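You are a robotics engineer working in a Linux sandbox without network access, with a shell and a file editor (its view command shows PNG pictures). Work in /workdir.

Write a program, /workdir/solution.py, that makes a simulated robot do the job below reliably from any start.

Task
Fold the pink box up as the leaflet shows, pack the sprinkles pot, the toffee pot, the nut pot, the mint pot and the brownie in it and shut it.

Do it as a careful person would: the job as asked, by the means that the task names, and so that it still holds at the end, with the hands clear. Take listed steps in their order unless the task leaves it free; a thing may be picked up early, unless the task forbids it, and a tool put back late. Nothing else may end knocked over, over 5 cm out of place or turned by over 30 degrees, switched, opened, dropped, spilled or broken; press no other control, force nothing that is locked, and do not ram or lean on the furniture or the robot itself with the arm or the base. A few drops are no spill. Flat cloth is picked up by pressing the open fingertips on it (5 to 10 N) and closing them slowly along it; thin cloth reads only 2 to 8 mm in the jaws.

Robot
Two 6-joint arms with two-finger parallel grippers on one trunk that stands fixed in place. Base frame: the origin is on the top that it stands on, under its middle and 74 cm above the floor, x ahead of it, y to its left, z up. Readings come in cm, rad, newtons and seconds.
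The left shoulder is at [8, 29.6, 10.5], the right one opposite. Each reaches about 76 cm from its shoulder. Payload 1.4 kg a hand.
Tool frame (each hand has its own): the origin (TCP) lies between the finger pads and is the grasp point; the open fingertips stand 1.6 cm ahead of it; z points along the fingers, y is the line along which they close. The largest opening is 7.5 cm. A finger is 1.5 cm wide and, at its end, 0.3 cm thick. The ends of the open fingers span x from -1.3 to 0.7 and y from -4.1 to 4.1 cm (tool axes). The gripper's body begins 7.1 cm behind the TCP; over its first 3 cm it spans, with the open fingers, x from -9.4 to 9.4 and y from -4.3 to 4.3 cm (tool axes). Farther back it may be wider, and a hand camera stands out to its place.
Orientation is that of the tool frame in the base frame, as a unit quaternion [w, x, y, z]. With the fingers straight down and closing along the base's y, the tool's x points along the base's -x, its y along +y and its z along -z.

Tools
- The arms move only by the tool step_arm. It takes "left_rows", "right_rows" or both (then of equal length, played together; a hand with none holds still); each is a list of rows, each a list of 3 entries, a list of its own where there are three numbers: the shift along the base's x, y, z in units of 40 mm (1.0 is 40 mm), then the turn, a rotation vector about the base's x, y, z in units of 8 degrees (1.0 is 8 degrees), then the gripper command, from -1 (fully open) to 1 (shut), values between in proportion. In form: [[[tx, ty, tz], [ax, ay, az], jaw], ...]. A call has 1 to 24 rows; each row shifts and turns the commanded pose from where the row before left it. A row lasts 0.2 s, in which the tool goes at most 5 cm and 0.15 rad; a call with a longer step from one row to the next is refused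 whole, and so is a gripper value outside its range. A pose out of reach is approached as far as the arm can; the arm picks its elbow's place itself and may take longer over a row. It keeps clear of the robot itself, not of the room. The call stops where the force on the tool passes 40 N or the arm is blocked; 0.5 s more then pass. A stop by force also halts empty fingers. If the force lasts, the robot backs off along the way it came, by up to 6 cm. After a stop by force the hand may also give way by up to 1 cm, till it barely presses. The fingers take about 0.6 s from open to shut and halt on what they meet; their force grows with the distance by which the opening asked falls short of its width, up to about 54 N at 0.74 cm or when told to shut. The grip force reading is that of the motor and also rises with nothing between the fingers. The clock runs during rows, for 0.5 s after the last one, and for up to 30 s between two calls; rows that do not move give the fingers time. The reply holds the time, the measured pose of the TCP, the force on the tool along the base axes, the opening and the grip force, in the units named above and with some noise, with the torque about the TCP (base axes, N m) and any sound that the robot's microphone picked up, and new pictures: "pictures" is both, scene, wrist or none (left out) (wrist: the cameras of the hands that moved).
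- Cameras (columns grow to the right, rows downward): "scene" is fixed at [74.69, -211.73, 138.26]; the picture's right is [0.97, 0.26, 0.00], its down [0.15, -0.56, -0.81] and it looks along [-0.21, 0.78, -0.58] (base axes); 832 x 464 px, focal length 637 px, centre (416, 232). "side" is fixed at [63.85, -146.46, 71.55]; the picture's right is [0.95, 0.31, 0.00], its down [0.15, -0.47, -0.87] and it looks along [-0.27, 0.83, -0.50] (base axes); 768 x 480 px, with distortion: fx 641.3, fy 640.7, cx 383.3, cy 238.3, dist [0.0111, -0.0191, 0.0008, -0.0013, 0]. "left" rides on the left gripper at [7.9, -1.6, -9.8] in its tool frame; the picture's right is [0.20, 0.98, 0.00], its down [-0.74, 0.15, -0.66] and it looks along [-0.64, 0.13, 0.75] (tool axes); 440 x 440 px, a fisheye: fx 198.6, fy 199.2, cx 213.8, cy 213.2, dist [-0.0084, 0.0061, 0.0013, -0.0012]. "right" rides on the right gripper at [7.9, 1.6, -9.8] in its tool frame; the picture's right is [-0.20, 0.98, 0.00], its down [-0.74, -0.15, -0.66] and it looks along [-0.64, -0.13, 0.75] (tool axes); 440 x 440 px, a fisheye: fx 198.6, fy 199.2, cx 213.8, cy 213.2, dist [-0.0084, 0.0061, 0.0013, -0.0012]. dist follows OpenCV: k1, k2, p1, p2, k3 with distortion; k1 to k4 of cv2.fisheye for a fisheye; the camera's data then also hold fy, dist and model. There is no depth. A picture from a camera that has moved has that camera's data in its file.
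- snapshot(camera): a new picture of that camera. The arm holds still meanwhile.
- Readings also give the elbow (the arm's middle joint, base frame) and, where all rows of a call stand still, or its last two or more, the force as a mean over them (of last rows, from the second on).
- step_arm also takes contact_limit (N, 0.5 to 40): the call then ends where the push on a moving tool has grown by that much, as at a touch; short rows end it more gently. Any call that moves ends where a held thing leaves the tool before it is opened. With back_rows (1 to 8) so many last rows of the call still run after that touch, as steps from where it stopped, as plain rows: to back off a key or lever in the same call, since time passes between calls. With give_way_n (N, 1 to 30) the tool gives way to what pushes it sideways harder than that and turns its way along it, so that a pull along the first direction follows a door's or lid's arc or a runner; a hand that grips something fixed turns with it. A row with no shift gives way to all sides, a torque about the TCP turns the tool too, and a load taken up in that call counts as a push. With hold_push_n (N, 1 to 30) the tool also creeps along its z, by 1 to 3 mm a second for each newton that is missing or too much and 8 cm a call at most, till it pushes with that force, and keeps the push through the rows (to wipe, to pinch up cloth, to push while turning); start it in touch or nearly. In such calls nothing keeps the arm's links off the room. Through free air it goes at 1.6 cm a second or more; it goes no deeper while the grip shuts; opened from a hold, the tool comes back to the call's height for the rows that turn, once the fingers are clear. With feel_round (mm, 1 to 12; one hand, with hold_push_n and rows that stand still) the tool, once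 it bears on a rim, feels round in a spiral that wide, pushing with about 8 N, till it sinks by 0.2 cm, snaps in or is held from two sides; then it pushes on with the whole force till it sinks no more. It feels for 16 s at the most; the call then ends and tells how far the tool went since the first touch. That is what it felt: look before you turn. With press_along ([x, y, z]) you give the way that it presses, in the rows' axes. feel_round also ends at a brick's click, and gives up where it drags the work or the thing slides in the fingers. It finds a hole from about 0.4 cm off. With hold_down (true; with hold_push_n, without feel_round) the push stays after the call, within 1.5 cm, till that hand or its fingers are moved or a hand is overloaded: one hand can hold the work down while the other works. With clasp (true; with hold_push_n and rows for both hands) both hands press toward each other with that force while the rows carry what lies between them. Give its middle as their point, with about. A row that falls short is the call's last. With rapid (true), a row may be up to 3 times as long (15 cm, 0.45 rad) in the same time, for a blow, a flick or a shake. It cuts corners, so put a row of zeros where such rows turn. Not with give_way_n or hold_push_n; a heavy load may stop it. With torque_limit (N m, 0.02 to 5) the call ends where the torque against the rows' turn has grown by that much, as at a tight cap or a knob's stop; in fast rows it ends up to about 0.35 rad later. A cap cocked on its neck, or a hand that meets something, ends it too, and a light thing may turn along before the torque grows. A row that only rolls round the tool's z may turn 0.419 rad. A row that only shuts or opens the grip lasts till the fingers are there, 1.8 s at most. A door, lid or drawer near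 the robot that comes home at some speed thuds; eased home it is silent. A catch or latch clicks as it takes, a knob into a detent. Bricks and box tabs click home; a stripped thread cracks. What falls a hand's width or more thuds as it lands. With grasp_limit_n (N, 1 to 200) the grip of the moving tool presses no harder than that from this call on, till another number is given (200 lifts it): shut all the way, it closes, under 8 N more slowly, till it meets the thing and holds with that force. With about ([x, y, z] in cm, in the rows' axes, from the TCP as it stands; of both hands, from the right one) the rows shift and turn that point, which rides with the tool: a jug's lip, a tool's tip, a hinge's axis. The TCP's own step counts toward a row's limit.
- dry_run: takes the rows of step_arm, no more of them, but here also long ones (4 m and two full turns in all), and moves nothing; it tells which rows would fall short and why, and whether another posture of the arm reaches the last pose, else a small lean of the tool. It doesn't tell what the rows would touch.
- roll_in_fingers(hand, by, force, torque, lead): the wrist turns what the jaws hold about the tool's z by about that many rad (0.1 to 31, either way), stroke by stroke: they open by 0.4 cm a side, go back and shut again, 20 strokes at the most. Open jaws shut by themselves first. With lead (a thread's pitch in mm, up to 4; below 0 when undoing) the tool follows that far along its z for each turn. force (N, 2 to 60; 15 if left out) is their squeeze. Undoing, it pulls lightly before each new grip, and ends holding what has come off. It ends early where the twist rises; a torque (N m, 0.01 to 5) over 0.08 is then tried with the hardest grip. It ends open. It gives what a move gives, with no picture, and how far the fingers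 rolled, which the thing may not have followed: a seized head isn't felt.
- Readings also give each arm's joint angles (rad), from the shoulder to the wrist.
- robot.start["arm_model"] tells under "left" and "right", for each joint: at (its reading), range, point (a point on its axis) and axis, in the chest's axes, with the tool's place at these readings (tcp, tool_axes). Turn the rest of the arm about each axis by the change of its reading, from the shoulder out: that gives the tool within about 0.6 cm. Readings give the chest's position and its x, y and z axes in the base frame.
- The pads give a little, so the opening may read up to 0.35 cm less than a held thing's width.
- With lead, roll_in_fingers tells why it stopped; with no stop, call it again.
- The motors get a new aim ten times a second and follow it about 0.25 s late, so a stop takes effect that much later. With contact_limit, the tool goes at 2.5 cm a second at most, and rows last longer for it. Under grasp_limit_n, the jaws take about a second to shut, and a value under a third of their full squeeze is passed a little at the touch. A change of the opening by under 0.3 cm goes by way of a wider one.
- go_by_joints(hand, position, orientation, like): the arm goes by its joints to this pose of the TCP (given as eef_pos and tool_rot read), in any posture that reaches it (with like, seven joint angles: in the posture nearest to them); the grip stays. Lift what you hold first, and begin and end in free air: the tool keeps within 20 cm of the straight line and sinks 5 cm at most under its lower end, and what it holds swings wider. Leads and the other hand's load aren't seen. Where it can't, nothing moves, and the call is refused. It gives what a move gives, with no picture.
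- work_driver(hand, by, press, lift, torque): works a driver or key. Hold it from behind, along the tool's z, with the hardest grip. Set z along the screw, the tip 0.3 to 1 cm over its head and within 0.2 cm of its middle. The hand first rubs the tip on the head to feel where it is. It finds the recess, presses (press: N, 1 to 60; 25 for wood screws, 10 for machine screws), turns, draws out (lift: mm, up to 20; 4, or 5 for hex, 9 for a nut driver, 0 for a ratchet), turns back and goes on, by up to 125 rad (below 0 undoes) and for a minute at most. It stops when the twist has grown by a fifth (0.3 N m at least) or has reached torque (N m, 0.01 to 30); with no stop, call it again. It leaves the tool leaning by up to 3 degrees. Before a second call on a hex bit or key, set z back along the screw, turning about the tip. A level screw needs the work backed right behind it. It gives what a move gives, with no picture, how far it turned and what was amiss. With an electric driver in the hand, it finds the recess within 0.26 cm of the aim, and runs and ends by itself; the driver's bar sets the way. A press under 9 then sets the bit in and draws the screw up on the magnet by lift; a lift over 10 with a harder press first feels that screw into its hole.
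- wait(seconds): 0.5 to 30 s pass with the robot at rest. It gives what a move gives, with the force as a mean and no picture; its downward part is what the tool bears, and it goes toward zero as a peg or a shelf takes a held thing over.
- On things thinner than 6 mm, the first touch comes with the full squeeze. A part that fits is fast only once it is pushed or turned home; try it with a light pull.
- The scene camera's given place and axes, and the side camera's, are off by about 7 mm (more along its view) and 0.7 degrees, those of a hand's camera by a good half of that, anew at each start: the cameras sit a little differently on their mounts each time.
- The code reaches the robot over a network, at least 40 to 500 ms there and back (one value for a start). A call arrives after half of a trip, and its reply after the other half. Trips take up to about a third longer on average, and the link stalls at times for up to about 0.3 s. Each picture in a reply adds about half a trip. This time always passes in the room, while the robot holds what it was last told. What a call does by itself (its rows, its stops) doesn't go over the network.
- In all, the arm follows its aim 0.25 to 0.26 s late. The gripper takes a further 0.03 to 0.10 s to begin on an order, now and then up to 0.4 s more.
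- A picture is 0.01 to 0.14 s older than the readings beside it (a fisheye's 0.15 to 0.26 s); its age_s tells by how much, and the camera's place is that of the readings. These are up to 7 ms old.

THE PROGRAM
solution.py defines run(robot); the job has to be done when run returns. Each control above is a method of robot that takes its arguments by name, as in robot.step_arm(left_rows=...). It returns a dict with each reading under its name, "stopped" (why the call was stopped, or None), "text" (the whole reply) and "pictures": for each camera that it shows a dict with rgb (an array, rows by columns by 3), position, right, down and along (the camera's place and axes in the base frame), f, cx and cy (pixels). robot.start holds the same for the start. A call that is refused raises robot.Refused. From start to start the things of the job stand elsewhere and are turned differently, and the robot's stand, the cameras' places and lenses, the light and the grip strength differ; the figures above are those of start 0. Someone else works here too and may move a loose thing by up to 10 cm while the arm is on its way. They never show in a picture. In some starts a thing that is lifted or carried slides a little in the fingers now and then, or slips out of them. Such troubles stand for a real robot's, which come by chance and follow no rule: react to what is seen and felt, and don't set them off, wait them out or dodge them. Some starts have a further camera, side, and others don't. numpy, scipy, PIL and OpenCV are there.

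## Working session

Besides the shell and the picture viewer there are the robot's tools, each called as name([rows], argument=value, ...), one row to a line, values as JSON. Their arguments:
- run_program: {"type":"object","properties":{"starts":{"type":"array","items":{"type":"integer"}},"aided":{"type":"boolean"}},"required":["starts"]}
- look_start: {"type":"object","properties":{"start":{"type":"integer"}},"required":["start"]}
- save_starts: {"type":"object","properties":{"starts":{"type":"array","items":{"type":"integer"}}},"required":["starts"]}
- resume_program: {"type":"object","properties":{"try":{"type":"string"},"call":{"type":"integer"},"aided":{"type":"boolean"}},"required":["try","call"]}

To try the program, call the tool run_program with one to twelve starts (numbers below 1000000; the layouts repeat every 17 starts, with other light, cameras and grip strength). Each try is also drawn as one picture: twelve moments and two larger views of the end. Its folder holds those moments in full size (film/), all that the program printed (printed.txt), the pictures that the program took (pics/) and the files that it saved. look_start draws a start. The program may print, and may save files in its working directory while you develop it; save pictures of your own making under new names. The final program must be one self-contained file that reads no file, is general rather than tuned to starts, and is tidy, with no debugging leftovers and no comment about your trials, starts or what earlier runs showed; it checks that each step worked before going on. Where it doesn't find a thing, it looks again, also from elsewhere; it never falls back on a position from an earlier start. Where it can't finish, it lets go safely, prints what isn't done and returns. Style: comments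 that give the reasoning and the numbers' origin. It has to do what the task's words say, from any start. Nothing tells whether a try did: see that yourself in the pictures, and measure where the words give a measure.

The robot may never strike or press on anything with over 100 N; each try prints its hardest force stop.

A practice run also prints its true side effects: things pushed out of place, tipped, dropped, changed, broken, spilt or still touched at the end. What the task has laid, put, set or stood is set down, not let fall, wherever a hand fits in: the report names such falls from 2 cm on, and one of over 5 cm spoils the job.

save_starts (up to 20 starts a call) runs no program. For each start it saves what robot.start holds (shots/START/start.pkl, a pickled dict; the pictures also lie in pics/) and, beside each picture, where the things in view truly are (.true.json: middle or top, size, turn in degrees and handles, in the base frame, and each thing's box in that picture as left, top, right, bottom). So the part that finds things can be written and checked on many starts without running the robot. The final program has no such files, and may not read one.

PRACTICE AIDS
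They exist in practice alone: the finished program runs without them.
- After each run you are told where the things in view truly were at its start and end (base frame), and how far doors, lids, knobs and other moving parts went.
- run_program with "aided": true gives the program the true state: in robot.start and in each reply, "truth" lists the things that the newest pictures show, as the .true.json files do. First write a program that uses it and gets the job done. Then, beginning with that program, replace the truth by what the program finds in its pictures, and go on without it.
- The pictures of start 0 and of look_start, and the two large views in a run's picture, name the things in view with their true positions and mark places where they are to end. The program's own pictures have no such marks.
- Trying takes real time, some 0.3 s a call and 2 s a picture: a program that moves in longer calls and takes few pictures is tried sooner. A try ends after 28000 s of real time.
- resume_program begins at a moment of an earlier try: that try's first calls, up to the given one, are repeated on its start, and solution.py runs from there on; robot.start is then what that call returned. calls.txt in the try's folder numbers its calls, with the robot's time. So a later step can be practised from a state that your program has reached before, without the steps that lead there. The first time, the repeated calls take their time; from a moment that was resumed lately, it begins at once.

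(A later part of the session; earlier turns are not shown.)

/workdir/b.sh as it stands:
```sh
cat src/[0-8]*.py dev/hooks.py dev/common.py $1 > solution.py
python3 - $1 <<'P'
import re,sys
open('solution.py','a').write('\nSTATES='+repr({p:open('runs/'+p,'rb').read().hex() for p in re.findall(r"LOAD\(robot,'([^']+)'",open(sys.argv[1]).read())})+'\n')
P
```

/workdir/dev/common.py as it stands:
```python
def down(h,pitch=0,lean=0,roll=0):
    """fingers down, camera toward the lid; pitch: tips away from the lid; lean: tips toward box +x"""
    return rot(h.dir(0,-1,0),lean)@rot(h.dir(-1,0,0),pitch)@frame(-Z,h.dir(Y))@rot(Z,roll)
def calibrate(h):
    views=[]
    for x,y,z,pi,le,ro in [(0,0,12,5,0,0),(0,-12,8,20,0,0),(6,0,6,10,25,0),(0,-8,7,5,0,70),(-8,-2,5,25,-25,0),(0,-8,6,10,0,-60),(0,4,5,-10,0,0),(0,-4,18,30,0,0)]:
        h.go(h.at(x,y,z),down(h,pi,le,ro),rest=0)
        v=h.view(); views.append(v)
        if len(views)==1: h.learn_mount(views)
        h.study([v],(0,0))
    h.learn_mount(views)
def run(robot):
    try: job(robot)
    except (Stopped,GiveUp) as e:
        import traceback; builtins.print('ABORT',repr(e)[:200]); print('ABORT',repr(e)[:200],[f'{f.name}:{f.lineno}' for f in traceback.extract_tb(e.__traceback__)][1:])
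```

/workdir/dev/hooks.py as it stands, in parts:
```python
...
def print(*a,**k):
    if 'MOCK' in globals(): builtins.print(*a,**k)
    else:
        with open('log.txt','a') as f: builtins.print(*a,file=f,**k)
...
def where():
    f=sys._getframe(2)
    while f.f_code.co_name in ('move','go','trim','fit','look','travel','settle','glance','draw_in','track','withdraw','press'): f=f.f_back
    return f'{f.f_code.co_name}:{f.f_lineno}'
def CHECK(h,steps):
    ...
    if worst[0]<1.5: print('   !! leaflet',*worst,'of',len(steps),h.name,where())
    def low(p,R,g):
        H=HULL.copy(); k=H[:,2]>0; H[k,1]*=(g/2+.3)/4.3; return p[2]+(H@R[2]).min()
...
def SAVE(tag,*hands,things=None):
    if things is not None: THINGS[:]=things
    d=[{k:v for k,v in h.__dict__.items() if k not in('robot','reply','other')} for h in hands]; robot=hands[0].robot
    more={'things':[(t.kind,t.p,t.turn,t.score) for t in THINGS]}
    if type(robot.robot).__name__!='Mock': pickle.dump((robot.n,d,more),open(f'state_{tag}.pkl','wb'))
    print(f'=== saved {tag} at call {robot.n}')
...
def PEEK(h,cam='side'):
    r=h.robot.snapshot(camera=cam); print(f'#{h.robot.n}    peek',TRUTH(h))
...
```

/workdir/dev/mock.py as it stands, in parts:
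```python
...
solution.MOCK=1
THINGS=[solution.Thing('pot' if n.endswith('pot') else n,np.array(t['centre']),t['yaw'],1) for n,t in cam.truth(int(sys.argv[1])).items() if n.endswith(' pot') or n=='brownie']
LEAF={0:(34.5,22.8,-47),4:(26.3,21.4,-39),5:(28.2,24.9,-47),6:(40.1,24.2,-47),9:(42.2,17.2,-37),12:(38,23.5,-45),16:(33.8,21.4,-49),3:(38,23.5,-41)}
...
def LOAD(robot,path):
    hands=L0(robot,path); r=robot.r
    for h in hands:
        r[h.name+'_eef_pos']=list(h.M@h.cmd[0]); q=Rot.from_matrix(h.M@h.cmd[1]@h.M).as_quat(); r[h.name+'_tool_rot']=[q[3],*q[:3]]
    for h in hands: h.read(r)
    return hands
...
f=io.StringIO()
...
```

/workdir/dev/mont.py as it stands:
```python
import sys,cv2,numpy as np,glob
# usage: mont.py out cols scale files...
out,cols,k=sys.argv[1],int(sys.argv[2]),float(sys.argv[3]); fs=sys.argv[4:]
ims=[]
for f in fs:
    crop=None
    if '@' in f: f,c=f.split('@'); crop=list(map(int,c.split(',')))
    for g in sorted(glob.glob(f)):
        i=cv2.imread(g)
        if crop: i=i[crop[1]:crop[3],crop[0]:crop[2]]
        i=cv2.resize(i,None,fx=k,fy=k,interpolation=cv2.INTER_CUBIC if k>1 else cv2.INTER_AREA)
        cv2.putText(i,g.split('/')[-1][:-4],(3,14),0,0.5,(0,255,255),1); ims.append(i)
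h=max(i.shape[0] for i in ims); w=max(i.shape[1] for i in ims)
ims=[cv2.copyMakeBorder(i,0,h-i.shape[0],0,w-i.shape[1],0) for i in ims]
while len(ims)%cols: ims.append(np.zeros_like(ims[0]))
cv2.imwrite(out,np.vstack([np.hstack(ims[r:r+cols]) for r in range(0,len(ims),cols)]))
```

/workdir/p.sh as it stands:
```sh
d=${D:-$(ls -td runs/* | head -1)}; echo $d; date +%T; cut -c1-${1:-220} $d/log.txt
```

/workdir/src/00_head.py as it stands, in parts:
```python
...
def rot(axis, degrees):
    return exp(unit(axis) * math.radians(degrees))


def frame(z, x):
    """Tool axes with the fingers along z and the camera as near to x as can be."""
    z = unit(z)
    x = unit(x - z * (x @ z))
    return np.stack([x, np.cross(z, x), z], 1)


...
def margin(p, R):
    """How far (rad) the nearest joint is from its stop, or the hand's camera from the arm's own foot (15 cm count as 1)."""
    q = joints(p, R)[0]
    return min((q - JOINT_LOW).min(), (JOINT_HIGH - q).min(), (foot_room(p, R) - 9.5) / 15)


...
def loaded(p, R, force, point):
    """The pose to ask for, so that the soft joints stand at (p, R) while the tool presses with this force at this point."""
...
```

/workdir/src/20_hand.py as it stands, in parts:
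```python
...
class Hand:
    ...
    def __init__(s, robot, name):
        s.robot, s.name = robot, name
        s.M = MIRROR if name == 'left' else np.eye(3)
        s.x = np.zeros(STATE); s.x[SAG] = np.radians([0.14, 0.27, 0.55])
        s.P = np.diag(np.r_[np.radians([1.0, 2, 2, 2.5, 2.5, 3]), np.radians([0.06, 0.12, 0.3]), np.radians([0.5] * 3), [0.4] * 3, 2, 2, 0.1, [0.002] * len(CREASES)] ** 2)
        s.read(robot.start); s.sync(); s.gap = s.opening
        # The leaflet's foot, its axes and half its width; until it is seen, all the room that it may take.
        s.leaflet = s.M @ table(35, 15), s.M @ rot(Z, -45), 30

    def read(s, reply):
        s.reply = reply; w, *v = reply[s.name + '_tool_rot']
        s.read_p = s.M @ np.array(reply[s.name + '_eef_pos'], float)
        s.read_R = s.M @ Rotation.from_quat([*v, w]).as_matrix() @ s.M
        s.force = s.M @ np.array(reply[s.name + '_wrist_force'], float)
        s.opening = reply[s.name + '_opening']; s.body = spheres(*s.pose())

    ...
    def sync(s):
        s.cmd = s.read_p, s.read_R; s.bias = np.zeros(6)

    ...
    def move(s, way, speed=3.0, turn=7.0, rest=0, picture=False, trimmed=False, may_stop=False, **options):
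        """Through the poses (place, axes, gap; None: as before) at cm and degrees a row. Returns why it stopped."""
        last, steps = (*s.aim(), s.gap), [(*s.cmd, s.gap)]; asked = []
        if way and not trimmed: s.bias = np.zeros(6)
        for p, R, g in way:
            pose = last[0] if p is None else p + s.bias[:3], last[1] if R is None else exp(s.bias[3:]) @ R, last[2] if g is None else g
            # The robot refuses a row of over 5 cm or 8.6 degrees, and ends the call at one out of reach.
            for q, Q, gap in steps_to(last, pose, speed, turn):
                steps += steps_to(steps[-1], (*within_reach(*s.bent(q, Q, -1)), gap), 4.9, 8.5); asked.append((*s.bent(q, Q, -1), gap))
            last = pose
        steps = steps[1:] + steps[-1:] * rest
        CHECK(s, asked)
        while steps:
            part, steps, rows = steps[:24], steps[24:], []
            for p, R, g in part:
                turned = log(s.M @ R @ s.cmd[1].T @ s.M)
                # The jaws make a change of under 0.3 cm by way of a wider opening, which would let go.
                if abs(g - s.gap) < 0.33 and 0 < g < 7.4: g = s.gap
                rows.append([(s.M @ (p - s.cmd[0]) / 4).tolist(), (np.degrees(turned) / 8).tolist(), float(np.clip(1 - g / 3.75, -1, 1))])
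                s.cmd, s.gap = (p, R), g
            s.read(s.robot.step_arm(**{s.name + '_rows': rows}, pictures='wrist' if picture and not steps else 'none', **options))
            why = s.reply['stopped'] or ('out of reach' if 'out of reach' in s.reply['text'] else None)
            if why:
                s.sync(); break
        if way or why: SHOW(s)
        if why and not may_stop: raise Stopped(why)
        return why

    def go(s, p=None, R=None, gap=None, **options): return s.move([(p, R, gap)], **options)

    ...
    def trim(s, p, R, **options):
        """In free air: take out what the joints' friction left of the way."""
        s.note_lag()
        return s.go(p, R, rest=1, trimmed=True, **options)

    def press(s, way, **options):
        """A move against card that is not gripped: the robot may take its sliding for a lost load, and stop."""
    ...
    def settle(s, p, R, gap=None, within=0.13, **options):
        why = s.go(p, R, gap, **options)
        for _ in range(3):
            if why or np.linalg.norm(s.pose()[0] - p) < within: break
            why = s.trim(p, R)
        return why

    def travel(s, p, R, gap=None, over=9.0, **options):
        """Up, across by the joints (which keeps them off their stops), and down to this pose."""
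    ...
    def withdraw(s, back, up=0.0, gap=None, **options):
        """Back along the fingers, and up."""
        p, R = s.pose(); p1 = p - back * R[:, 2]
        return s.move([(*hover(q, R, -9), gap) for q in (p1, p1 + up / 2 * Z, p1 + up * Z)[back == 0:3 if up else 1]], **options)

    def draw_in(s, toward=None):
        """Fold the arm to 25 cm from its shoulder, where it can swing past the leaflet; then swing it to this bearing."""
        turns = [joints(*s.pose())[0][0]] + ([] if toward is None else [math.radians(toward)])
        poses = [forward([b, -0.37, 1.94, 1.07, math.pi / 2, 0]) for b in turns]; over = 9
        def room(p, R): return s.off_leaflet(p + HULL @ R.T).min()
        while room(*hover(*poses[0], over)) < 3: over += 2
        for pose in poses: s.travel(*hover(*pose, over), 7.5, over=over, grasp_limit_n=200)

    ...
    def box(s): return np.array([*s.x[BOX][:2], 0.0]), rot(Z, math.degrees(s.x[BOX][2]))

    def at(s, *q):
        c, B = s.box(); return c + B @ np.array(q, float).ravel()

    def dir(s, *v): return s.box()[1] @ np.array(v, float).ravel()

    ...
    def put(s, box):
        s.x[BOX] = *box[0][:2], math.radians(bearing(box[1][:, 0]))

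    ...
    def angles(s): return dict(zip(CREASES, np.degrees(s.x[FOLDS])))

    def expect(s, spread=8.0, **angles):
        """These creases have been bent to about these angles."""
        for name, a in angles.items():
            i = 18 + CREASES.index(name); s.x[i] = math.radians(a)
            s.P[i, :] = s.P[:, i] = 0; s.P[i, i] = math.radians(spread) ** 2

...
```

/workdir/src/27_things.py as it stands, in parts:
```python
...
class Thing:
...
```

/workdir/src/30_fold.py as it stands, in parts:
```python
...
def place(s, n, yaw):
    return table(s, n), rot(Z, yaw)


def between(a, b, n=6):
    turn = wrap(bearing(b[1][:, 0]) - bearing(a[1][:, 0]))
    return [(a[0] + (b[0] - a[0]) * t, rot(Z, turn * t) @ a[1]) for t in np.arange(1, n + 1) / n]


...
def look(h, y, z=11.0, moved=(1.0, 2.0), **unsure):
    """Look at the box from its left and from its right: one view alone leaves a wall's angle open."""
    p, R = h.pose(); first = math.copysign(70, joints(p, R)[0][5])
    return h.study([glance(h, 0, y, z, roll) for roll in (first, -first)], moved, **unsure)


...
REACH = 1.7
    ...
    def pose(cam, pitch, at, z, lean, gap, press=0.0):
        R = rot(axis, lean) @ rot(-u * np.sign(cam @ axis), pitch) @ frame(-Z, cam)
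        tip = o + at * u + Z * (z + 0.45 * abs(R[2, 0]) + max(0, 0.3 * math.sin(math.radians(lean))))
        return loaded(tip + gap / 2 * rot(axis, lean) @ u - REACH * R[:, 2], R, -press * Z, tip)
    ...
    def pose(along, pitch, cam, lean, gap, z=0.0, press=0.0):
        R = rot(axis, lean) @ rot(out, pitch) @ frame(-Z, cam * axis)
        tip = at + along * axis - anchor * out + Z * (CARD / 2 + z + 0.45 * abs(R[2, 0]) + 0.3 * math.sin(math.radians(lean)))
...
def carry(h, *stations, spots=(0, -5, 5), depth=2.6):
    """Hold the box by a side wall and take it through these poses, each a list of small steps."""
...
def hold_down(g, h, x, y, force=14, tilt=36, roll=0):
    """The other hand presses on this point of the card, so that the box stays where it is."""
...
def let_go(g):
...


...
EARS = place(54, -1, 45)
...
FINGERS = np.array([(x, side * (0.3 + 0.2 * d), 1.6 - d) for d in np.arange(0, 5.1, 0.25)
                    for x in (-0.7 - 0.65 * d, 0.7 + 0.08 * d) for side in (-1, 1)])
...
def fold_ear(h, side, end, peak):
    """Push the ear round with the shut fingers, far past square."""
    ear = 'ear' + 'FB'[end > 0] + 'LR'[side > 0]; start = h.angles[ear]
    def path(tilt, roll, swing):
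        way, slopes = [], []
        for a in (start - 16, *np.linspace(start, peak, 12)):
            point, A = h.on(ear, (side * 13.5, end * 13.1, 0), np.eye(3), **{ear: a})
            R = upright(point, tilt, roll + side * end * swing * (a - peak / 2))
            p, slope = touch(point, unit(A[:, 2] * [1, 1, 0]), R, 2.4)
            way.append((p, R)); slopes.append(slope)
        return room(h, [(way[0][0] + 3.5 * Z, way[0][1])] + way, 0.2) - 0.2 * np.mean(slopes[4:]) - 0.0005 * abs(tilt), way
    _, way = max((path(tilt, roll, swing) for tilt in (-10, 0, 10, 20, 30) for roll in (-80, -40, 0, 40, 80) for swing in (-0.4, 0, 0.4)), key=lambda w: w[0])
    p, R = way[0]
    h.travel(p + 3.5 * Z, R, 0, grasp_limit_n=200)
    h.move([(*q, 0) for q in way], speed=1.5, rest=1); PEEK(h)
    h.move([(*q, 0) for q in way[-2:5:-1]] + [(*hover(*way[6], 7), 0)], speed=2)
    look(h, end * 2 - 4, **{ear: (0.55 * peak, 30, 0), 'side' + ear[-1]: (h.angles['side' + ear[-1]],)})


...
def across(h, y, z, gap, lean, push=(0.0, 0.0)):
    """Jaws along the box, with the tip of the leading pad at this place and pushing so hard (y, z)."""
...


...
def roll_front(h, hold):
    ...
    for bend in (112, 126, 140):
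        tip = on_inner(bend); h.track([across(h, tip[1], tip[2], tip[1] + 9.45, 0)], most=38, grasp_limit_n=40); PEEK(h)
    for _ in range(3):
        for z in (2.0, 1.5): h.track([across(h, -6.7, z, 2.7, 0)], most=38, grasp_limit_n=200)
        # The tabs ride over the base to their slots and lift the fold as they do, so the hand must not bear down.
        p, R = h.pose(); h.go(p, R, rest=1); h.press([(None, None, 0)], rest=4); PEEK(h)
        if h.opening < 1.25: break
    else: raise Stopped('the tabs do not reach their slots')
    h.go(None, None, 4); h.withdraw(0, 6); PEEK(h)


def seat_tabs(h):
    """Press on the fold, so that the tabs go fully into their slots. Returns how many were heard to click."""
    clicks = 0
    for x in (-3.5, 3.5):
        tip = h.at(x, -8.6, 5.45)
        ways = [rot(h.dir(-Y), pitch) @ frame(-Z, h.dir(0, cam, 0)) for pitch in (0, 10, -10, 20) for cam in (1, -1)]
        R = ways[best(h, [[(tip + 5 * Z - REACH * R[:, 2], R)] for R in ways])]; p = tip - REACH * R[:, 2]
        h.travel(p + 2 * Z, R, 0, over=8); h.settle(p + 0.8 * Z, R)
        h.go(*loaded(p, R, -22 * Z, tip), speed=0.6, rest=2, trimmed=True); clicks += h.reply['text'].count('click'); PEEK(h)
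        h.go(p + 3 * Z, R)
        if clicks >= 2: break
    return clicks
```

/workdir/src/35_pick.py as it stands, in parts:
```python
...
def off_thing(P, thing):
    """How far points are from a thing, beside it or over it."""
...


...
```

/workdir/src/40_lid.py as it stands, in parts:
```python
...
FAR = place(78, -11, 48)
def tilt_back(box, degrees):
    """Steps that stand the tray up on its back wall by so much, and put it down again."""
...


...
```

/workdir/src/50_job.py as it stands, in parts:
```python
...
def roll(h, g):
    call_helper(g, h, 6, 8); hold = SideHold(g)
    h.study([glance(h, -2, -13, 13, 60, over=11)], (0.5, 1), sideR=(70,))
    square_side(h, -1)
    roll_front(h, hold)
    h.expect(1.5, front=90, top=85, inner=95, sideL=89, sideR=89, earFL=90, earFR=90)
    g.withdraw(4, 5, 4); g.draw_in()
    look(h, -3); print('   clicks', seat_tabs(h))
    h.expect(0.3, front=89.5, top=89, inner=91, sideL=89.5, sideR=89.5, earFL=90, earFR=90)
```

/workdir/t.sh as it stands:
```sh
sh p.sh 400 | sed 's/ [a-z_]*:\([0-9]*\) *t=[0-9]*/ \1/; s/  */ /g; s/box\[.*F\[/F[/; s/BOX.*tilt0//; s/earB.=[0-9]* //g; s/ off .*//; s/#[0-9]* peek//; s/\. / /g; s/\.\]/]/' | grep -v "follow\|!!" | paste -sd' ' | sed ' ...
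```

```bash
cd /workdir && ls runs/064_start26/pics/*right.png | tail -3; f=runs/058_start3/printed.txt; grep -E "click|seat" $f | cut -c1-170 | head; grep -B8 -A2 "click" $f | head -24 | cut -c1-170;  python3 dev/mont.py m.png 2 2 $(ls runs/064_start26/pics/*right.png | tail -2)
```

```text
runs/064_start26/pics/342_right.png
runs/064_start26/pics/407_right.png
runs/064_start26/pics/410_right.png
#298r seat_tabs:930   t=568 box[-4.57 -8.    8.95] err[-0.79  0.62 -0.18] r[ 2.5 -1.2 -2. ] F[0. 0. 0.] o=0.0/0.00 g=43.7  
#299r seat_tabs:930   t=569 box[-4.59 -8.01  7.75] err[-0.8   0.62 -0.18] r[ 2.5 -1.3 -1.7] F[ 0. -0.  1.] o=0.0/0.00 g=42.9  
#300r seat_tabs:930   t=570 box[-3.61 -8.59  7.8 ] err[-0.63  0.64 -0.31] r[ 2.6 -2.1 -0.8] F[-1.  1. -1.] o=0.0/0.00 g=44.1  
#301r seat_tabs:930   t=571 box[-3.76 -8.83  7.91] err[-0.61  0.44 -0.32] r[ 2.3 -2.4 -0.8] F[ 1. -0. -0.] o=0.0/0.00 g=43.5  
#302r seat_tabs:930   t=572 box[-3.69 -8.76  7.96] err[-0.51  0.31 -0.29] r[ 1.8 -2.5 -0.9] F[ 0. -3.  0.] o=0.0/0.00 g=43.8  
#303r seat_tabs:931   t=574 box[-4.17 -8.47  7.03] err[-0.09  1.18  0.51] r[ 3.7 -4.  -1.8] F[ 0. -1. 24.] o=0.0/0.00 g=44.0  ['heard: click, click']
#305r seat_tabs:931   t=575 box[-4.45 -8.57  9.53] err[-0.66  0.05 -0.6 ] r[ 1.2 -1.2 -1.9] F[ 1.  0. -0.] o=0.0/0.00 g=43.8  
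#306r seat_tabs:930   t=577 box[ 2.53 -7.82  9.01] err[-0.68  0.8  -0.12] r[ 2.6 -2.1 -0.6] F[-1.  1.  1.] o=0.0/0.00 g=44.0  
#307r seat_tabs:930   t=578 box[ 2.52 -7.74  7.81] err[-0.7   0.88 -0.12] r[ 2.7 -2.1 -0.7] F[-1.  0.  1.] o=0.0/0.00 g=43.9  
#308r seat_tabs:930   t=579 box[ 3.29 -8.78  7.76] err[-0.63  0.72 -0.28] r[ 2.6 -2.4 -0.3] F[-1.  2.  0.] o=0.0/0.00 g=44.0  
#293r job:1081        t=555 box[-0.38 -2.4  10.48] err[-0.39  0.61 -0.53] r[ 1.1  2.3 -2.4] F[-1.  0. -2.] o=7.48/7.50 g=0.1  
#296r job:1081        t=564 box[-0.7  -2.49 10.74] err[-0.72  0.53 -0.26] r[ 1.2 -2.3 -0.6] F[-0.  0. -0.] o=7.48/7.50 g=0.1  
#297    fit r 42/84+188/222 14/15+134/167 box[ 25.5 -27.5] 40.5 earBL=71~0.8 earBR=56~1.7 | T: BOX[24.7,-28.2,0.2] 40 tilt0 earBL=74 earBR=59 earFL=90 earFR=90 front=90 i
#298r seat_tabs:930   t=568 box[-4.57 -8.    8.95] err[-0.79  0.62 -0.18] r[ 2.5 -1.2 -2. ] F[0. 0. 0.] o=0.0/0.00 g=43.7  
#299r seat_tabs:930   t=569 box[-4.59 -8.01  7.75] err[-0.8   0.62 -0.18] r[ 2.5 -1.3 -1.7] F[ 0. -0.  1.] o=0.0/0.00 g=42.9  
#300r seat_tabs:930   t=570 box[-3.61 -8.59  7.8 ] err[-0.63  0.64 -0.31] r[ 2.6 -2.1 -0.8] F[-1.  1. -1.] o=0.0/0.00 g=44.1  
#301r seat_tabs:930   t=571 box[-3.76 -8.83  7.91] err[-0.61  0.44 -0.32] r[ 2.3 -2.4 -0.8] F[ 1. -0. -0.] o=0.0/0.00 g=43.5  
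#302r seat_tabs:930   t=572 box[-3.69 -8.76  7.96] err[-0.51  0.31 -0.29] r[ 1.8 -2.5 -0.9] F[ 0. -3.  0.] o=0.0/0.00 g=43.8  
#303r seat_tabs:931   t=574 box[-4.17 -8.47  7.03] err[-0.09  1.18  0.51] r[ 3.7 -4.  -1.8] F[ 0. -1. 24.] o=0.0/0.00 g=44.0  ['heard: click, click']
#304    peek BOX[24.7,-28.2,0.2] 40 tilt0 earBL=74 earFL=90 earFR=90 front=90 inner=91 sideL=89 sideR=89 top=88
#305r seat_tabs:931   t=575 box[-4.45 -8.57  9.53] err[-0.66  0.05 -0.6 ] r[ 1.2 -1.2 -1.9] F[ 1.  0. -0.] o=0.0/0.00 g=43.8  
```

View /workdir/m.png

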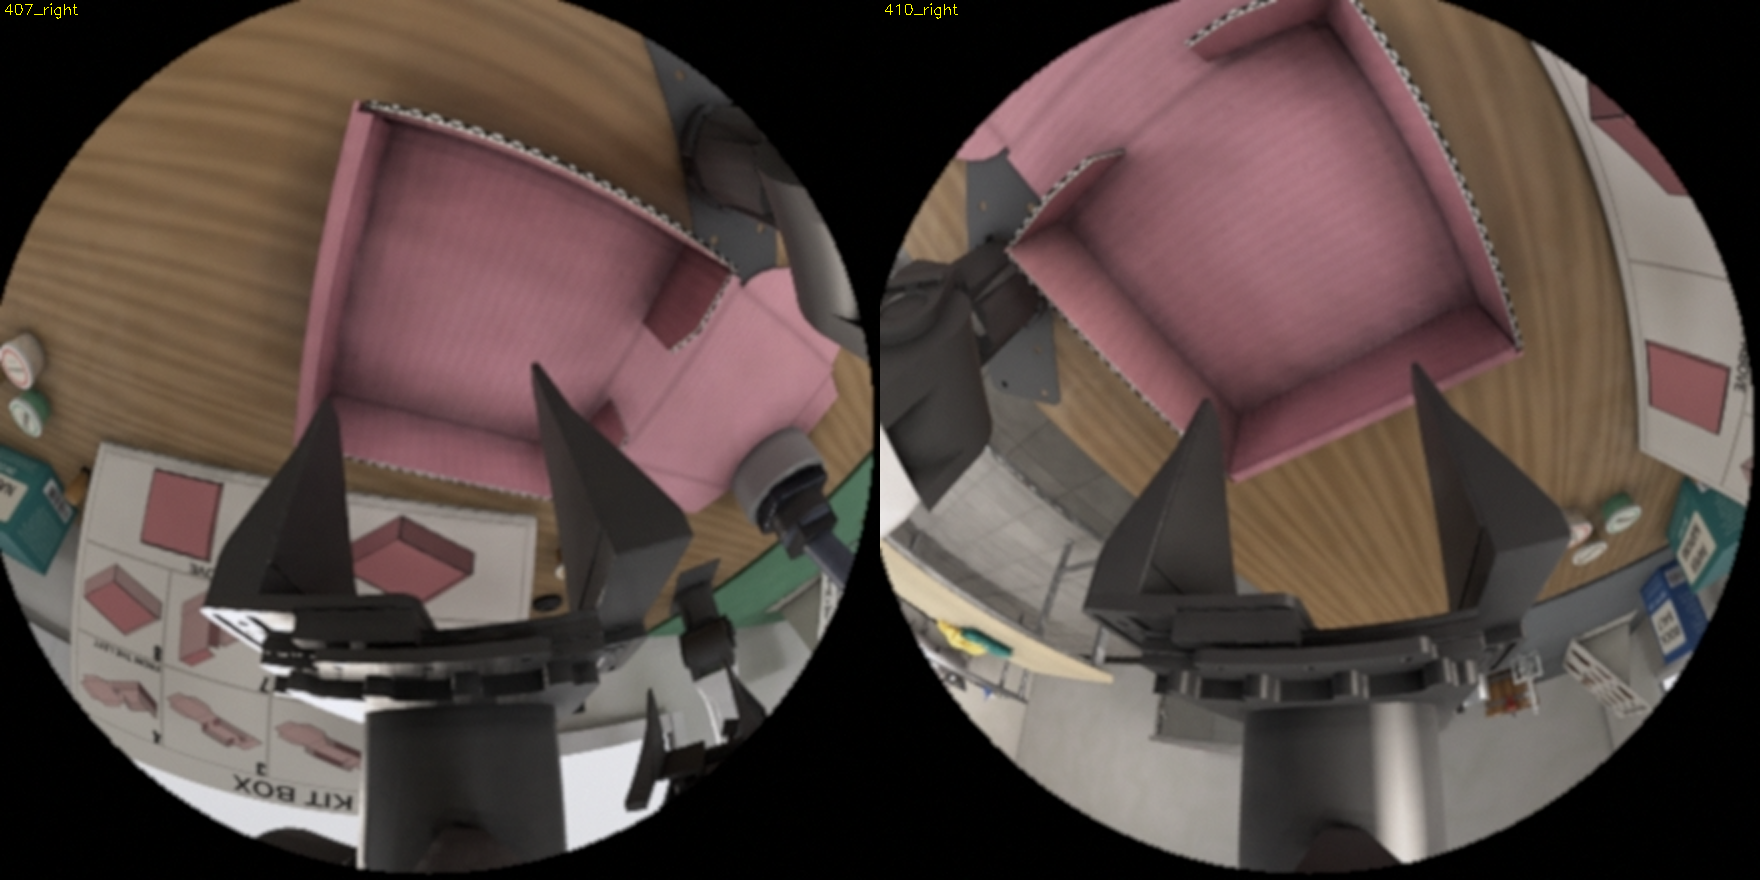

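```bash
cd /workdir && cat > dev/e5.py <<'E'
def job(robot):
    h,g=LOAD(robot,'064_start26/state_d.pkl')
    h.expect(1.5, front=90, top=75, inner=105, sideL=89, sideR=89, earFL=90, earFR=90)
    look(h,-3)
    def push(x,y,f,tilt,fy=0):
        tip=h.at(x,y,5.55); R=rot(h.dir(X),tilt)@frame(-Z,h.dir(0,-1,0))
        if margin(tip+3*Z,R)<0.05: R=rot(h.dir(X),tilt)@frame(-Z,h.dir(0,1,0))
        print('probe',x,y,f,tilt,R[:,0]@h.dir(Y))
        p=tip-REACH*R[:,2]
        h.travel(p+2*Z,R,0,over=8); h.settle(p+0.8*Z,R)
        h.go(*loaded(p,R,-f*Z+fy*h.dir(Y),tip),speed=0.6,rest=2,trimmed=True,may_stop=True); c=h.reply['text'].count('click'); PEEK(h)
        h.go(p+3*Z,R); return c
    def squeeze(grip,f,lean=0):
        h.travel(*across(h,-7.3,6.5,3,0),over=7); h.settle(*across(h,-7.3,1.5,3,0),within=0.2)
        h.go(None,None,0,rest=3,grasp_limit_n=grip,trimmed=True); PEEK(h)
        p,R=h.pose(); tip=p+REACH*R[:,2]
        h.press([(*loaded(p,R,-f*Z,tip),0)],speed=0.5,rest=3); c=h.reply['text'].count('click'); PEEK(h)
        h.go(None,None,3,grasp_limit_n=200); h.withdraw(0,6); PEEK(h); return c
    push(-4.7,-8.2,22,-10) or push(0,-8.2,33,-10) or squeeze(12,25) or push(0,-8.3,30,0) or push(0,-8.3,30,0,-8)
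    h.expect(0.3, front=89.5, top=89, inner=91, sideL=89.5, sideR=89.5, earFL=90, earFR=90)
    SAVE('d',h,g)
E
sh b.sh dev/e5.py; python3 dev/mock.py 9 | grep -v "other arm 2" | tail
```

```text
mock done
```

resume_program(try="064_start26", call=374, aided=true)

```text
start 26: the program ran to its end; ended at 880 s after 50 calls; force stops 0; side effects: none; picture: runs/065_start26/film.png
truly, at the start (base frame, cm): pink box middle [27.6, -28.6, 0.2], turned 55.0 degrees; sprinkles pot middle [55.1, -45.6, 1.4], turned -38.0 degrees; pink box inside top [27.5, -28.5, 0.3], turned 55.0 degrees; toffee pot middle [20.1, 0.4, 1.4], turned -152.0 degrees; nut pot middle [35.6, -57.5, 1.4], turned 55.0 degrees; mint pot middle [42.3, -67.2, 1.4], turned -33.0 degrees; brownie middle [63.3, -55.0, 1.2], turned 154.0 degrees; black shaft seal middle [28.3, 15.6, 0.7], turned -43.0 degrees; pink box left side middle [21.1, -37.8, 0.2], turned to 0.0 degrees (shut 90.0, open 0.0); pink box left front ear middle [30.8, -44.5, 0.2], turned to -0.0 degrees (shut 90.0, open 0.0); pink box left back ear middle [11.6, -31.0, 0.2], turned to 0.0 degrees (shut 90.0, open 0.0); pink box front wall middle [37.2, -35.3, 0.2], turned to -0.0 degrees (shut 90.0, open 0.0); pink box wall top middle [39.6, -37.0, 0.2], turned to -0.0 degrees (shut 90.0, open 0.0); pink box inner wall middle [41.9, -38.6, 0.2], turned to 0.0 degrees (shut 90.0, open 0.0); pink box back wall middle [18.0, -21.8, 0.2], turned to -0.0 degrees (shut 90.0, open 0.0); pink box left lid wing middle [2.7, -23.6, 0.2], turned to 0.0 degrees (shut 90.0, open 0.0)
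truly, at the end (base frame, cm): pink box middle [22.4, -24.7, 0.2], turned 48.0 degrees; sprinkles pot middle [58.4, -41.3, 1.4], turned -32.0 degrees; pink box inside top [22.2, -24.6, 0.3], turned 48.0 degrees; toffee pot middle [23.0, 3.0, 1.4], turned 135.0 degrees; nut pot middle [65.4, -44.2, 1.4], turned 85.0 degrees; mint pot middle [64.4, -37.6, 1.4], turned 13.0 degrees; brownie middle [63.3, -55.0, 1.2], turned 154.0 degrees; pink box wall top middle [28.9, -30.6, 5.3], turned to 89.8 degrees (shut 90.0, open 0.0); pink box inner wall middle [28.7, -30.4, 2.7], turned to 89.4 degrees (shut 90.0, open 0.0); pink box front wall middle [29.2, -30.9, 2.7], turned to 89.4 degrees (shut 90.0, open 0.0); pink box left front ear middle [25.1, -34.9, 2.7], turned to 89.6 degrees (shut 90.0, open 0.0); pink box right front ear middle [32.8, -26.4, 2.7], turned to 89.6 degrees (shut 90.0, open 0.0); pink box left side middle [16.5, -31.2, 2.7], turned to 89.2 degrees (shut 90.0, open 0.0); pink box right side middle [28.2, -18.3, 2.7], turned to 89.2 degrees (shut 90.0, open 0.0); pink box right lid wing middle [11.9, -1.6, 0.2], turned to 0.7 degrees (shut 90.0, open 0.0); pink box left back ear middle [11.9, -23.1, 2.8], turned to 90.6 degrees (shut 90.0, open 0.0)
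truly, parts that move: pink box left side turns from 90 (shut) to 0 (open) degrees: 0 at the start, 0 to 92 on the way, 89.2 at the end; pink box left front ear turns from 90 (shut) to 0 (open) degrees: -0 at the start, -0 to 112.9 on the way, 89.6 at the end; pink box left back ear turns from 90 (shut) to 0 (open) degrees: 0 at the start, 0 to 91.4 on the way, 90.6 at the end; pink box front wall turns from 90 (shut) to 0 (open) degrees: -0 at the start, -0 to 90.6 on the way, 89.4 at the end; pink box wall top turns from 90 (shut) to 0 (open) degrees: -0 at the start, -0 to 96.9 on the way, 89.8 at the end; pink box inner wall turns from 90 (shut) to 0 (open) degrees: 0 at the start, 0 to 108.3 on the way, 89.4 at the end; pink box back wall turns from 90 (shut) to 0 (open) degrees: -0 at the start, -0.2 to 0.2 on the way, -0.2 at the end; pink box left lid wing turns from 90 (shut) to 0 (open) degrees: 0 at the start, 0 to 0 on the way, 0 at the end
```

```bash
cd /workdir && sh p.sh 260 | grep -E "probe|peek|heard|F\[.* [1-4][0-9]\.\]|saved" | sed 's/BOX.*tilt0//; s/earB.=[0-9]* //g; s/earF.=[0-9]* //g; s/ r\[[^]]*\]//'| cut -c1-170
```

```text
probe -4.7 -8.2 22 -10 0.984807753012208
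#387    peek  front=89 inner=90 sideL=89 sideR=89 top=90
probe 0 -8.2 33 -10 0.984807753012208
#395    peek  front=89 inner=90 sideL=89 sideR=89 top=90
#403    peek  front=90 inner=91 sideL=89 sideR=89 top=90
#404r squeeze:1450    t=854 box[-0.54 -8.64  2.65] err[ 1.2  -1.25  0.14] F[ 2. -1. 11.] o=0.93/0.00 g=9.4  
#405    peek  front=90 inner=91 sideL=89 sideR=89 top=90
#408    peek  front=89 inner=90 sideL=89 sideR=89 top=89
probe 0 -8.3 30 0 1.0
#414r push:1444       t=867 box[-0.2  -8.64  7.05] err[-0.01  0.68  0.43] F[ 1. -2. 22.] o=0.01/0.00 g=40.2  
#415    peek  front=90 inner=90 sideL=89 sideR=89 top=90
probe 0 -8.3 30 0 1.0
#423    peek  front=89 inner=89 sideL=89 sideR=89 top=90
=== saved d at call 424
```

```bash
cd /workdir && sh p.sh 260 | sed 's/BOX.*tilt0//; s/earB.=[0-9]* //g; s/earF.=[0-9]* //g; s/ r\[[^]]*\]//'| cut -c1-150 | head -22; grep -i -c click runs/065_start26/calls.txt; grep -i click runs/065_start26/calls.txt | cut -c1-200
```

```text
runs/065_start26
02:55:00
#375r job:1437        t=803 box[ 0.31 -3.27 10.75] err[ 0.3  -0.26 -0.25] F[ 1. -2.  1.] o=7.51/7.50 g=0.0  
#378r job:1437        t=812 box[ 0.17 -3.09 10.72] err[ 0.15 -0.08 -0.28] F[-0. -1. -0.] o=7.51/7.50 g=0.0  
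#379    fit r 15/15+116/199 41/89+157/255 box[ 23.1 -25.4] 46.9  | T:  front=89 inner=90 sideL=89 sideR=89 top=90
probe -4.7 -8.2 22 -10 0.984807753012208
#381r push:1443       t=821 box[-4.67 -7.77  9.01] err[ 0.02  0.15 -0.21] F[0. 0. 1.] o=0.0/0.00 g=39.1  
#382r push:1443       t=822 box[-4.69 -7.73  7.9 ] err[ 0.    0.19 -0.13] F[-0. -0.  2.] o=0.0/0.00 g=39.2  
#383r push:1443       t=823 box[-4.64 -8.04  7.85] err[ 0.05  0.07 -0.31] F[ 1. -2.  0.] o=0.0/0.00 g=38.9  
#384r push:1443       t=824 box[-4.62 -8.1   7.94] err[ 0.12 -0.11 -0.4 ] F[ 0. -0. -2.] o=0.0/0.00 g=38.6  
#385r push:1443       t=826 box[-4.6  -8.02  7.96] err[ 0.22 -0.21 -0.46] F[-0. -1. -2.] o=0.0/0.00 g=39.0  
#386r push:1444       t=828 box[-5.07 -7.36  6.7 ] err[ 0.11  0.03 -0.29] F[-0.  1. -0.] o=0.0/0.00 g=39.1  
#387    peek  front=89 inner=90 sideL=89 sideR=89 top=90
#388r push:1445       t=829 box[-4.47 -8.4   9.85] err[ 0.22 -0.48 -0.38] F[ 0.  0. -2.] o=0.0/0.00 g=38.9  
probe 0 -8.2 33 -10 0.984807753012208
#389r push:1443       t=831 box[-0.07 -7.9   9.05] err[-0.08  0.02 -0.17] F[-0.  0.  1.] o=0.0/0.00 g=38.6  
#390r push:1443       t=832 box[-0.12 -7.78  7.88] err[-0.13  0.14 -0.14] F[0. 1. 1.] o=0.0/0.00 g=39.3  
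#391r push:1443       t=833 box[ 0.1  -7.96  7.85] err[-0.04  0.1  -0.31] F[ 0. -1. -1.] o=0.0/0.00 g=39.3  
#392r push:1443       t=834 box[ 0.05 -8.04  7.99] err[-0.01 -0.03 -0.34] F[ 0. -1. -0.] o=0.0/0.00 g=39.2  
#393r push:1443       t=835 box[ 0.1  -7.97  8.03] err[ 0.09 -0.09 -0.34] F[ 0. -1. -1.] o=0.0/0.00 g=38.6  
#394r push:1444       t=837 box[-0.62 -7.31  6.38] err[ 0.07  0.08 -0.14] F[0. 0. 1.] o=0.0/0.00 g=38.5  
#395    peek  front=89 inner=90 sideL=89 sideR=89 top=90
0
```

```bash
cd /workdir && python3 - <<'E'
s=open('src/30_fold.py').read()
s=s.replace("""    h.go(None, None, 4); h.withdraw(0, 6); PEEK(h)
""","""    # The jaws have drawn the wall's middle, at y = -8.81, between them.
    p, R = h.pose(); c, B = h.box(); h.put((c + B[:, 1] * ((p - c) @ B[:, 1] + 8.81), B))
    h.go(None, None, 4); h.withdraw(0, 6); PEEK(h)
""")
a=s.index("def seat_tabs")
s=s[:a]+'''def seat_tabs(h):
    """Press on the fold's inner crease till both tabs are heard to click into their slots."""
    for y, force in ((-8.5, 24), (-8.3, 28), (-8.7, 28), (-8.1, 30), (-8.5, 32), (-8.9, 30)):
        if h.clicks >= 2: break
        h.settle(*across(h, y, 6.2, 0, 0), within=0.1, speed=1.5); h.go(*across(h, y, 5.3, 0, 0), speed=0.5, trimmed=True)
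        h.press([across(h, y, 5.45, 0, 0, (0, -force))], speed=0.5, turn=2, rest=2); PEEK(h)
        h.go(*across(h, y, 5.6, 0, 0), speed=0.5, turn=2, trimmed=True); h.withdraw(0, 2)
    return h.clicks >= 2
'''
open('src/30_fold.py','w').write(s)
s=open('src/20_hand.py').read()
s=s.replace("s.read(robot.start); s.sync(); s.gap = s.opening","s.read(robot.start); s.sync(); s.gap = s.opening; s.clicks = 0")
s=s.replace("""            why = s.reply['stopped'] or""","""            s.clicks += s.reply['text'].count('click')
            why = s.reply['stopped'] or""")
open('src/20_hand.py','w').write(s)
s=open('src/50_job.py').read()
s=s.replace("""    g.withdraw(4, 5, 4); g.draw_in()
    look(h, -3); print('   clicks', seat_tabs(h))
""","""    print('   clicks', seat_tabs(h))
    g.withdraw(4, 5, 4); g.draw_in()
""")
open('src/50_job.py','w').write(s)
E
cat dev/e2.py
```

```text
def job(robot):
    h,g=LOAD(robot,'057_start3/state_d.pkl')
    for k in (h,g): k.sync()
    h.expect(1.5,front=90,top=80,inner=100,sideL=89,sideR=89,earFL=90,earFR=90); h.expect(8,earBR=57,earBL=74)
    g.withdraw(4,5,4); g.draw_in()
    look(h,-3,earBL=(74,),earBR=(57,))
    seat_tabs(h)
    carry(h,between(h.box(),EARS)); look(h,0,moved=(1.5,3))
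    hold_down(g,h,2,28)
    for side in (-1,1): fold_ear(h,side,1,172)
    let_go(g)
    SAVE('a',h,g)
    carry(h,between(h.box(),place(68,-8,45))+between(place(68,-8,45),FAR),*tilt_back(FAR,67),spots=(-3,-1,-5),depth=3.3); PEEK(h)
    look(h,20,15,moved=(1.5,3),back=(30,15,45),lid=(0,))
    SAVE('b',h,g)
    for name in ('wingL','wingR','flap'): fold_edge(h,name)
    SAVE('c',h,g)
    for name,spots in (('flap',((0,0),(3,0),(-3,0))),('wingL',((0,23),(0,26))),('wingR',((0,23),(0,26)))):
        flatten(h,name,spots); look(h,24,13,**{name:(92,70)},back=(5,20))
    SAVE('d',h,g)
```

```bash
cd /workdir && python3 - <<'E'
s=open('src/30_fold.py').read()
s=s.replace("""    h.move([(*q, 0) for q in way], speed=1.5, rest=1); PEEK(h)
""","""    h.move([(*q, 0) for q in way], speed=1.5, rest=1); PEEK(h); h.trim(*way[-1], speed=1); PEEK(h)
""")
open('src/30_fold.py','w').write(s)
s=open('dev/hooks.py').read()
s=s.replace("""    def low(p,R,g):""","""    if THINGS and steps and not where().startswith('move_thing'):
        def near(p,R,g):
            H=np.vstack([FINGERS[::6]+np.sign(FINGERS[::6]*Y)*(g or 0)/2,[(x,y,z) for x in np.linspace(-9.4,2,7) for y in (-4.3,0,4.3) for z in (-7.1,-10)],[(x,1.6,-9.5) for x in (5,7,10)],[(4+a,b,z) for a in(-4,0,4) for b in (-4,0,4) for z in (-12,-16.6,-20)]])@R.T+p
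            return min(off_thing(H@h.M,t).min() for t in THINGS)
        c=min(near(*q) for q in steps)
        if c<1.2: print('   !! thing',round(c,1),h.name,where())
    def low(p,R,g):""")
s=s.replace("""def run(robot):""","""def TRY(h,f,*a,**k):
    try: return f(h,*a,**k)
    except Stopped as e:
        print('FAILED',f.__name__,a,str(e)[:100]); PEEK(h); h.go(None,None,5,grasp_limit_n=200,may_stop=True); h.withdraw(3,5,may_stop=True)
def run(robot):""")
open('dev/hooks.py','w').write(s)
s=open('dev/mock.py').read()
s=s.replace("THINGS=[solution.Thing(","THINGS=[solution.Thing(")
open('dev/mock.py','w').write(s)
E
cat > dev/e5.py <<'E'
def job(robot):
    h,g=LOAD(robot,'065_start26/state_d.pkl'); h.expect(3,earBR=81,earBL=91)
    look(h,-3)
    carry(h,between(h.box(),EARS)); look(h,0,moved=(1.5,3))
    hold_down(g,h,2,28)
    fold_ear(h,1,1,178)
    let_go(g)
    SAVE('a',h,g)
    carry(h,between(h.box(),place(68,-8,45))+between(place(68,-8,45),FAR),*tilt_back(FAR,67),spots=(-3,-1,-5),depth=3.3); PEEK(h)
    look(h,20,15,moved=(1.5,3),back=(30,15,45),lid=(0,))
    SAVE('b',h,g)
    for name in ('wingL','wingR','flap'): TRY(h,fold_edge,name)
    SAVE('c',h,g)
    for name,spots in (('flap',((0,0),(3,0),(-3,0))),('wingL',((0,23),(0,26))),('wingR',((0,23),(0,26)))):
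        if h.angles[name]>45: TRY(h,flatten,name,spots); look(h,24,13,**{name:(92,70)},back=(5,20))
    SAVE('d',h,g)
E
sh b.sh dev/e5.py; python3 dev/mock.py 9 | tail -30
```

```text
Traceback (most recent call last):
  File "/workdir/dev/mock.py", line 47, in <module>
    with contextlib.redirect_stdout(f): solution.run(Mock(int(sys.argv[1]),list(map(float,sys.argv[2:])) or None))
                                        ~~~~~~~~~~~~^^^^^^^^^^^^^^^^^^^^^^^^^^^^^^^^^^^^^^^^^^^^^^^^^^^^^^^^^^^^^^
  File "/workdir/solution.py", line 1436, in run
    try: job(robot)
         ~~~^^^^^^^
  File "/workdir/solution.py", line 1450, in job
    for name in ('wingL','wingR','flap'): TRY(h,fold_edge,name)
                                          ^^^
NameError: name 'TRY' is not defined
```

```bash
cd /workdir && cat >> dev/hooks.py <<'E'
def TRY(h,f,*a,**k):
    try: return f(h,*a,**k)
    except Stopped as e:
        print('FAILED',f.__name__,a,str(e)[:100]); PEEK(h); h.go(None,None,5,grasp_limit_n=200,may_stop=True); h.withdraw(3,5,may_stop=True)
E
sh b.sh dev/e5.py; python3 dev/mock.py 9 | tail -30
```

```text
   !! margin -0.28 row 24 of 27 fold_edge:1282 [0.32 0.58 1.43 1.82 2.54 1.1 ]
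mock done
```

resume_program(try="065_start26", call=424, aided=true)

```text
start 26: the program ran to its end; ended at 1280 s after 178 calls; force stops 0; side effects: dasher seal was pushed out of place; churn crank was pushed out of place; picture: runs/066_start26/film.png
truly, at the start (base frame, cm): pink box middle [27.6, -28.6, 0.2], turned 55.0 degrees; sprinkles pot middle [55.1, -45.6, 1.4], turned -38.0 degrees; pink box inside top [27.5, -28.5, 0.3], turned 55.0 degrees; toffee pot middle [20.1, 0.4, 1.4], turned -152.0 degrees; nut pot middle [35.6, -57.5, 1.4], turned 55.0 degrees; mint pot middle [42.3, -67.2, 1.4], turned -33.0 degrees; brownie middle [63.3, -55.0, 1.2], turned 154.0 degrees; black shaft seal middle [28.3, 15.6, 0.7], turned -43.0 degrees; pink box left side middle [21.1, -37.8, 0.2], turned to 0.0 degrees (shut 90.0, open 0.0); pink box left front ear middle [30.8, -44.5, 0.2], turned to -0.0 degrees (shut 90.0, open 0.0); pink box left back ear middle [11.6, -31.0, 0.2], turned to 0.0 degrees (shut 90.0, open 0.0); pink box front wall middle [37.2, -35.3, 0.2], turned to -0.0 degrees (shut 90.0, open 0.0); pink box wall top middle [39.6, -37.0, 0.2], turned to -0.0 degrees (shut 90.0, open 0.0); pink box inner wall middle [41.9, -38.6, 0.2], turned to 0.0 degrees (shut 90.0, open 0.0); pink box back wall middle [18.0, -21.8, 0.2], turned to -0.0 degrees (shut 90.0, open 0.0); pink box left lid wing middle [2.7, -23.6, 0.2], turned to 0.0 degrees (shut 90.0, open 0.0)
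truly, at the end (base frame, cm): pink box middle [55.5, -27.9, 0.2], turned 136.0 degrees; sprinkles pot middle [45.5, -21.5, 1.4], turned -13.0 degrees; pink box inside top [55.4, -28.0, 0.3], turned 136.0 degrees; toffee pot middle [16.1, 15.2, 1.4], turned 127.0 degrees; nut pot middle [63.3, -19.3, 1.4], turned -21.0 degrees; mint pot middle [59.0, -14.7, 1.4], turned 69.0 degrees; brownie middle [48.6, -17.9, 1.2], turned -133.0 degrees; pink box lid flap middle [32.8, -51.6, 6.3], turned to 18.9 degrees (shut 90.0, open 0.0); pink box right lid wing middle [33.7, -38.1, 5.3], turned to 76.0 degrees (shut 90.0, open 0.0); pink box lid middle [39.9, -44.2, 3.3], turned to -1.8 degrees (shut 90.0, open 0.0); pink box left lid wing middle [46.6, -50.6, 5.1], turned to 58.8 degrees (shut 90.0, open 0.0); pink box back wall middle [47.4, -36.3, 0.8], turned to 14.5 degrees (shut 90.0, open 0.0); pink box right back ear middle [45.3, -30.1, 2.7], turned to 94.3 degrees (shut 90.0, open 0.0); pink box left back ear middle [53.6, -38.3, 2.7], turned to 90.0 degrees (shut 90.0, open 0.0); box leaflet middle [37.1, 4.0, 13.3], turned -44.0 degrees; pink box right side middle [49.2, -21.9, 2.7], turned to 89.2 degrees (shut 90.0, open 0.0)
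truly, parts that move: pink box left side turns from 90 (shut) to 0 (open) degrees: 0 at the start, 0 to 89.2 on the way, 89.1 at the end; pink box left front ear turns from 90 (shut) to 0 (open) degrees: -0 at the start, -0 to 89.6 on the way, 89.6 at the end; pink box left back ear turns from 90 (shut) to 0 (open) degrees: 0 at the start, 0 to 90.7 on the way, 90 at the end; pink box front wall turns from 90 (shut) to 0 (open) degrees: -0 at the start, -0 to 90.5 on the way, 89.4 at the end; pink box wall top turns from 90 (shut) to 0 (open) degrees: -0 at the start, -0 to 89.8 on the way, 89.6 at the end; pink box inner wall turns from 90 (shut) to 0 (open) degrees: 0 at the start, 0 to 90.8 on the way, 89.6 at the end; pink box back wall turns from 90 (shut) to 0 (open) degrees: -0 at the start, -0.5 to 59.4 on the way, 14.5 at the end; pink box left lid wing turns from 90 (shut) to 0 (open) degrees: 0 at the start, 0 to 139.8 on the way, 58.8 at the end
```

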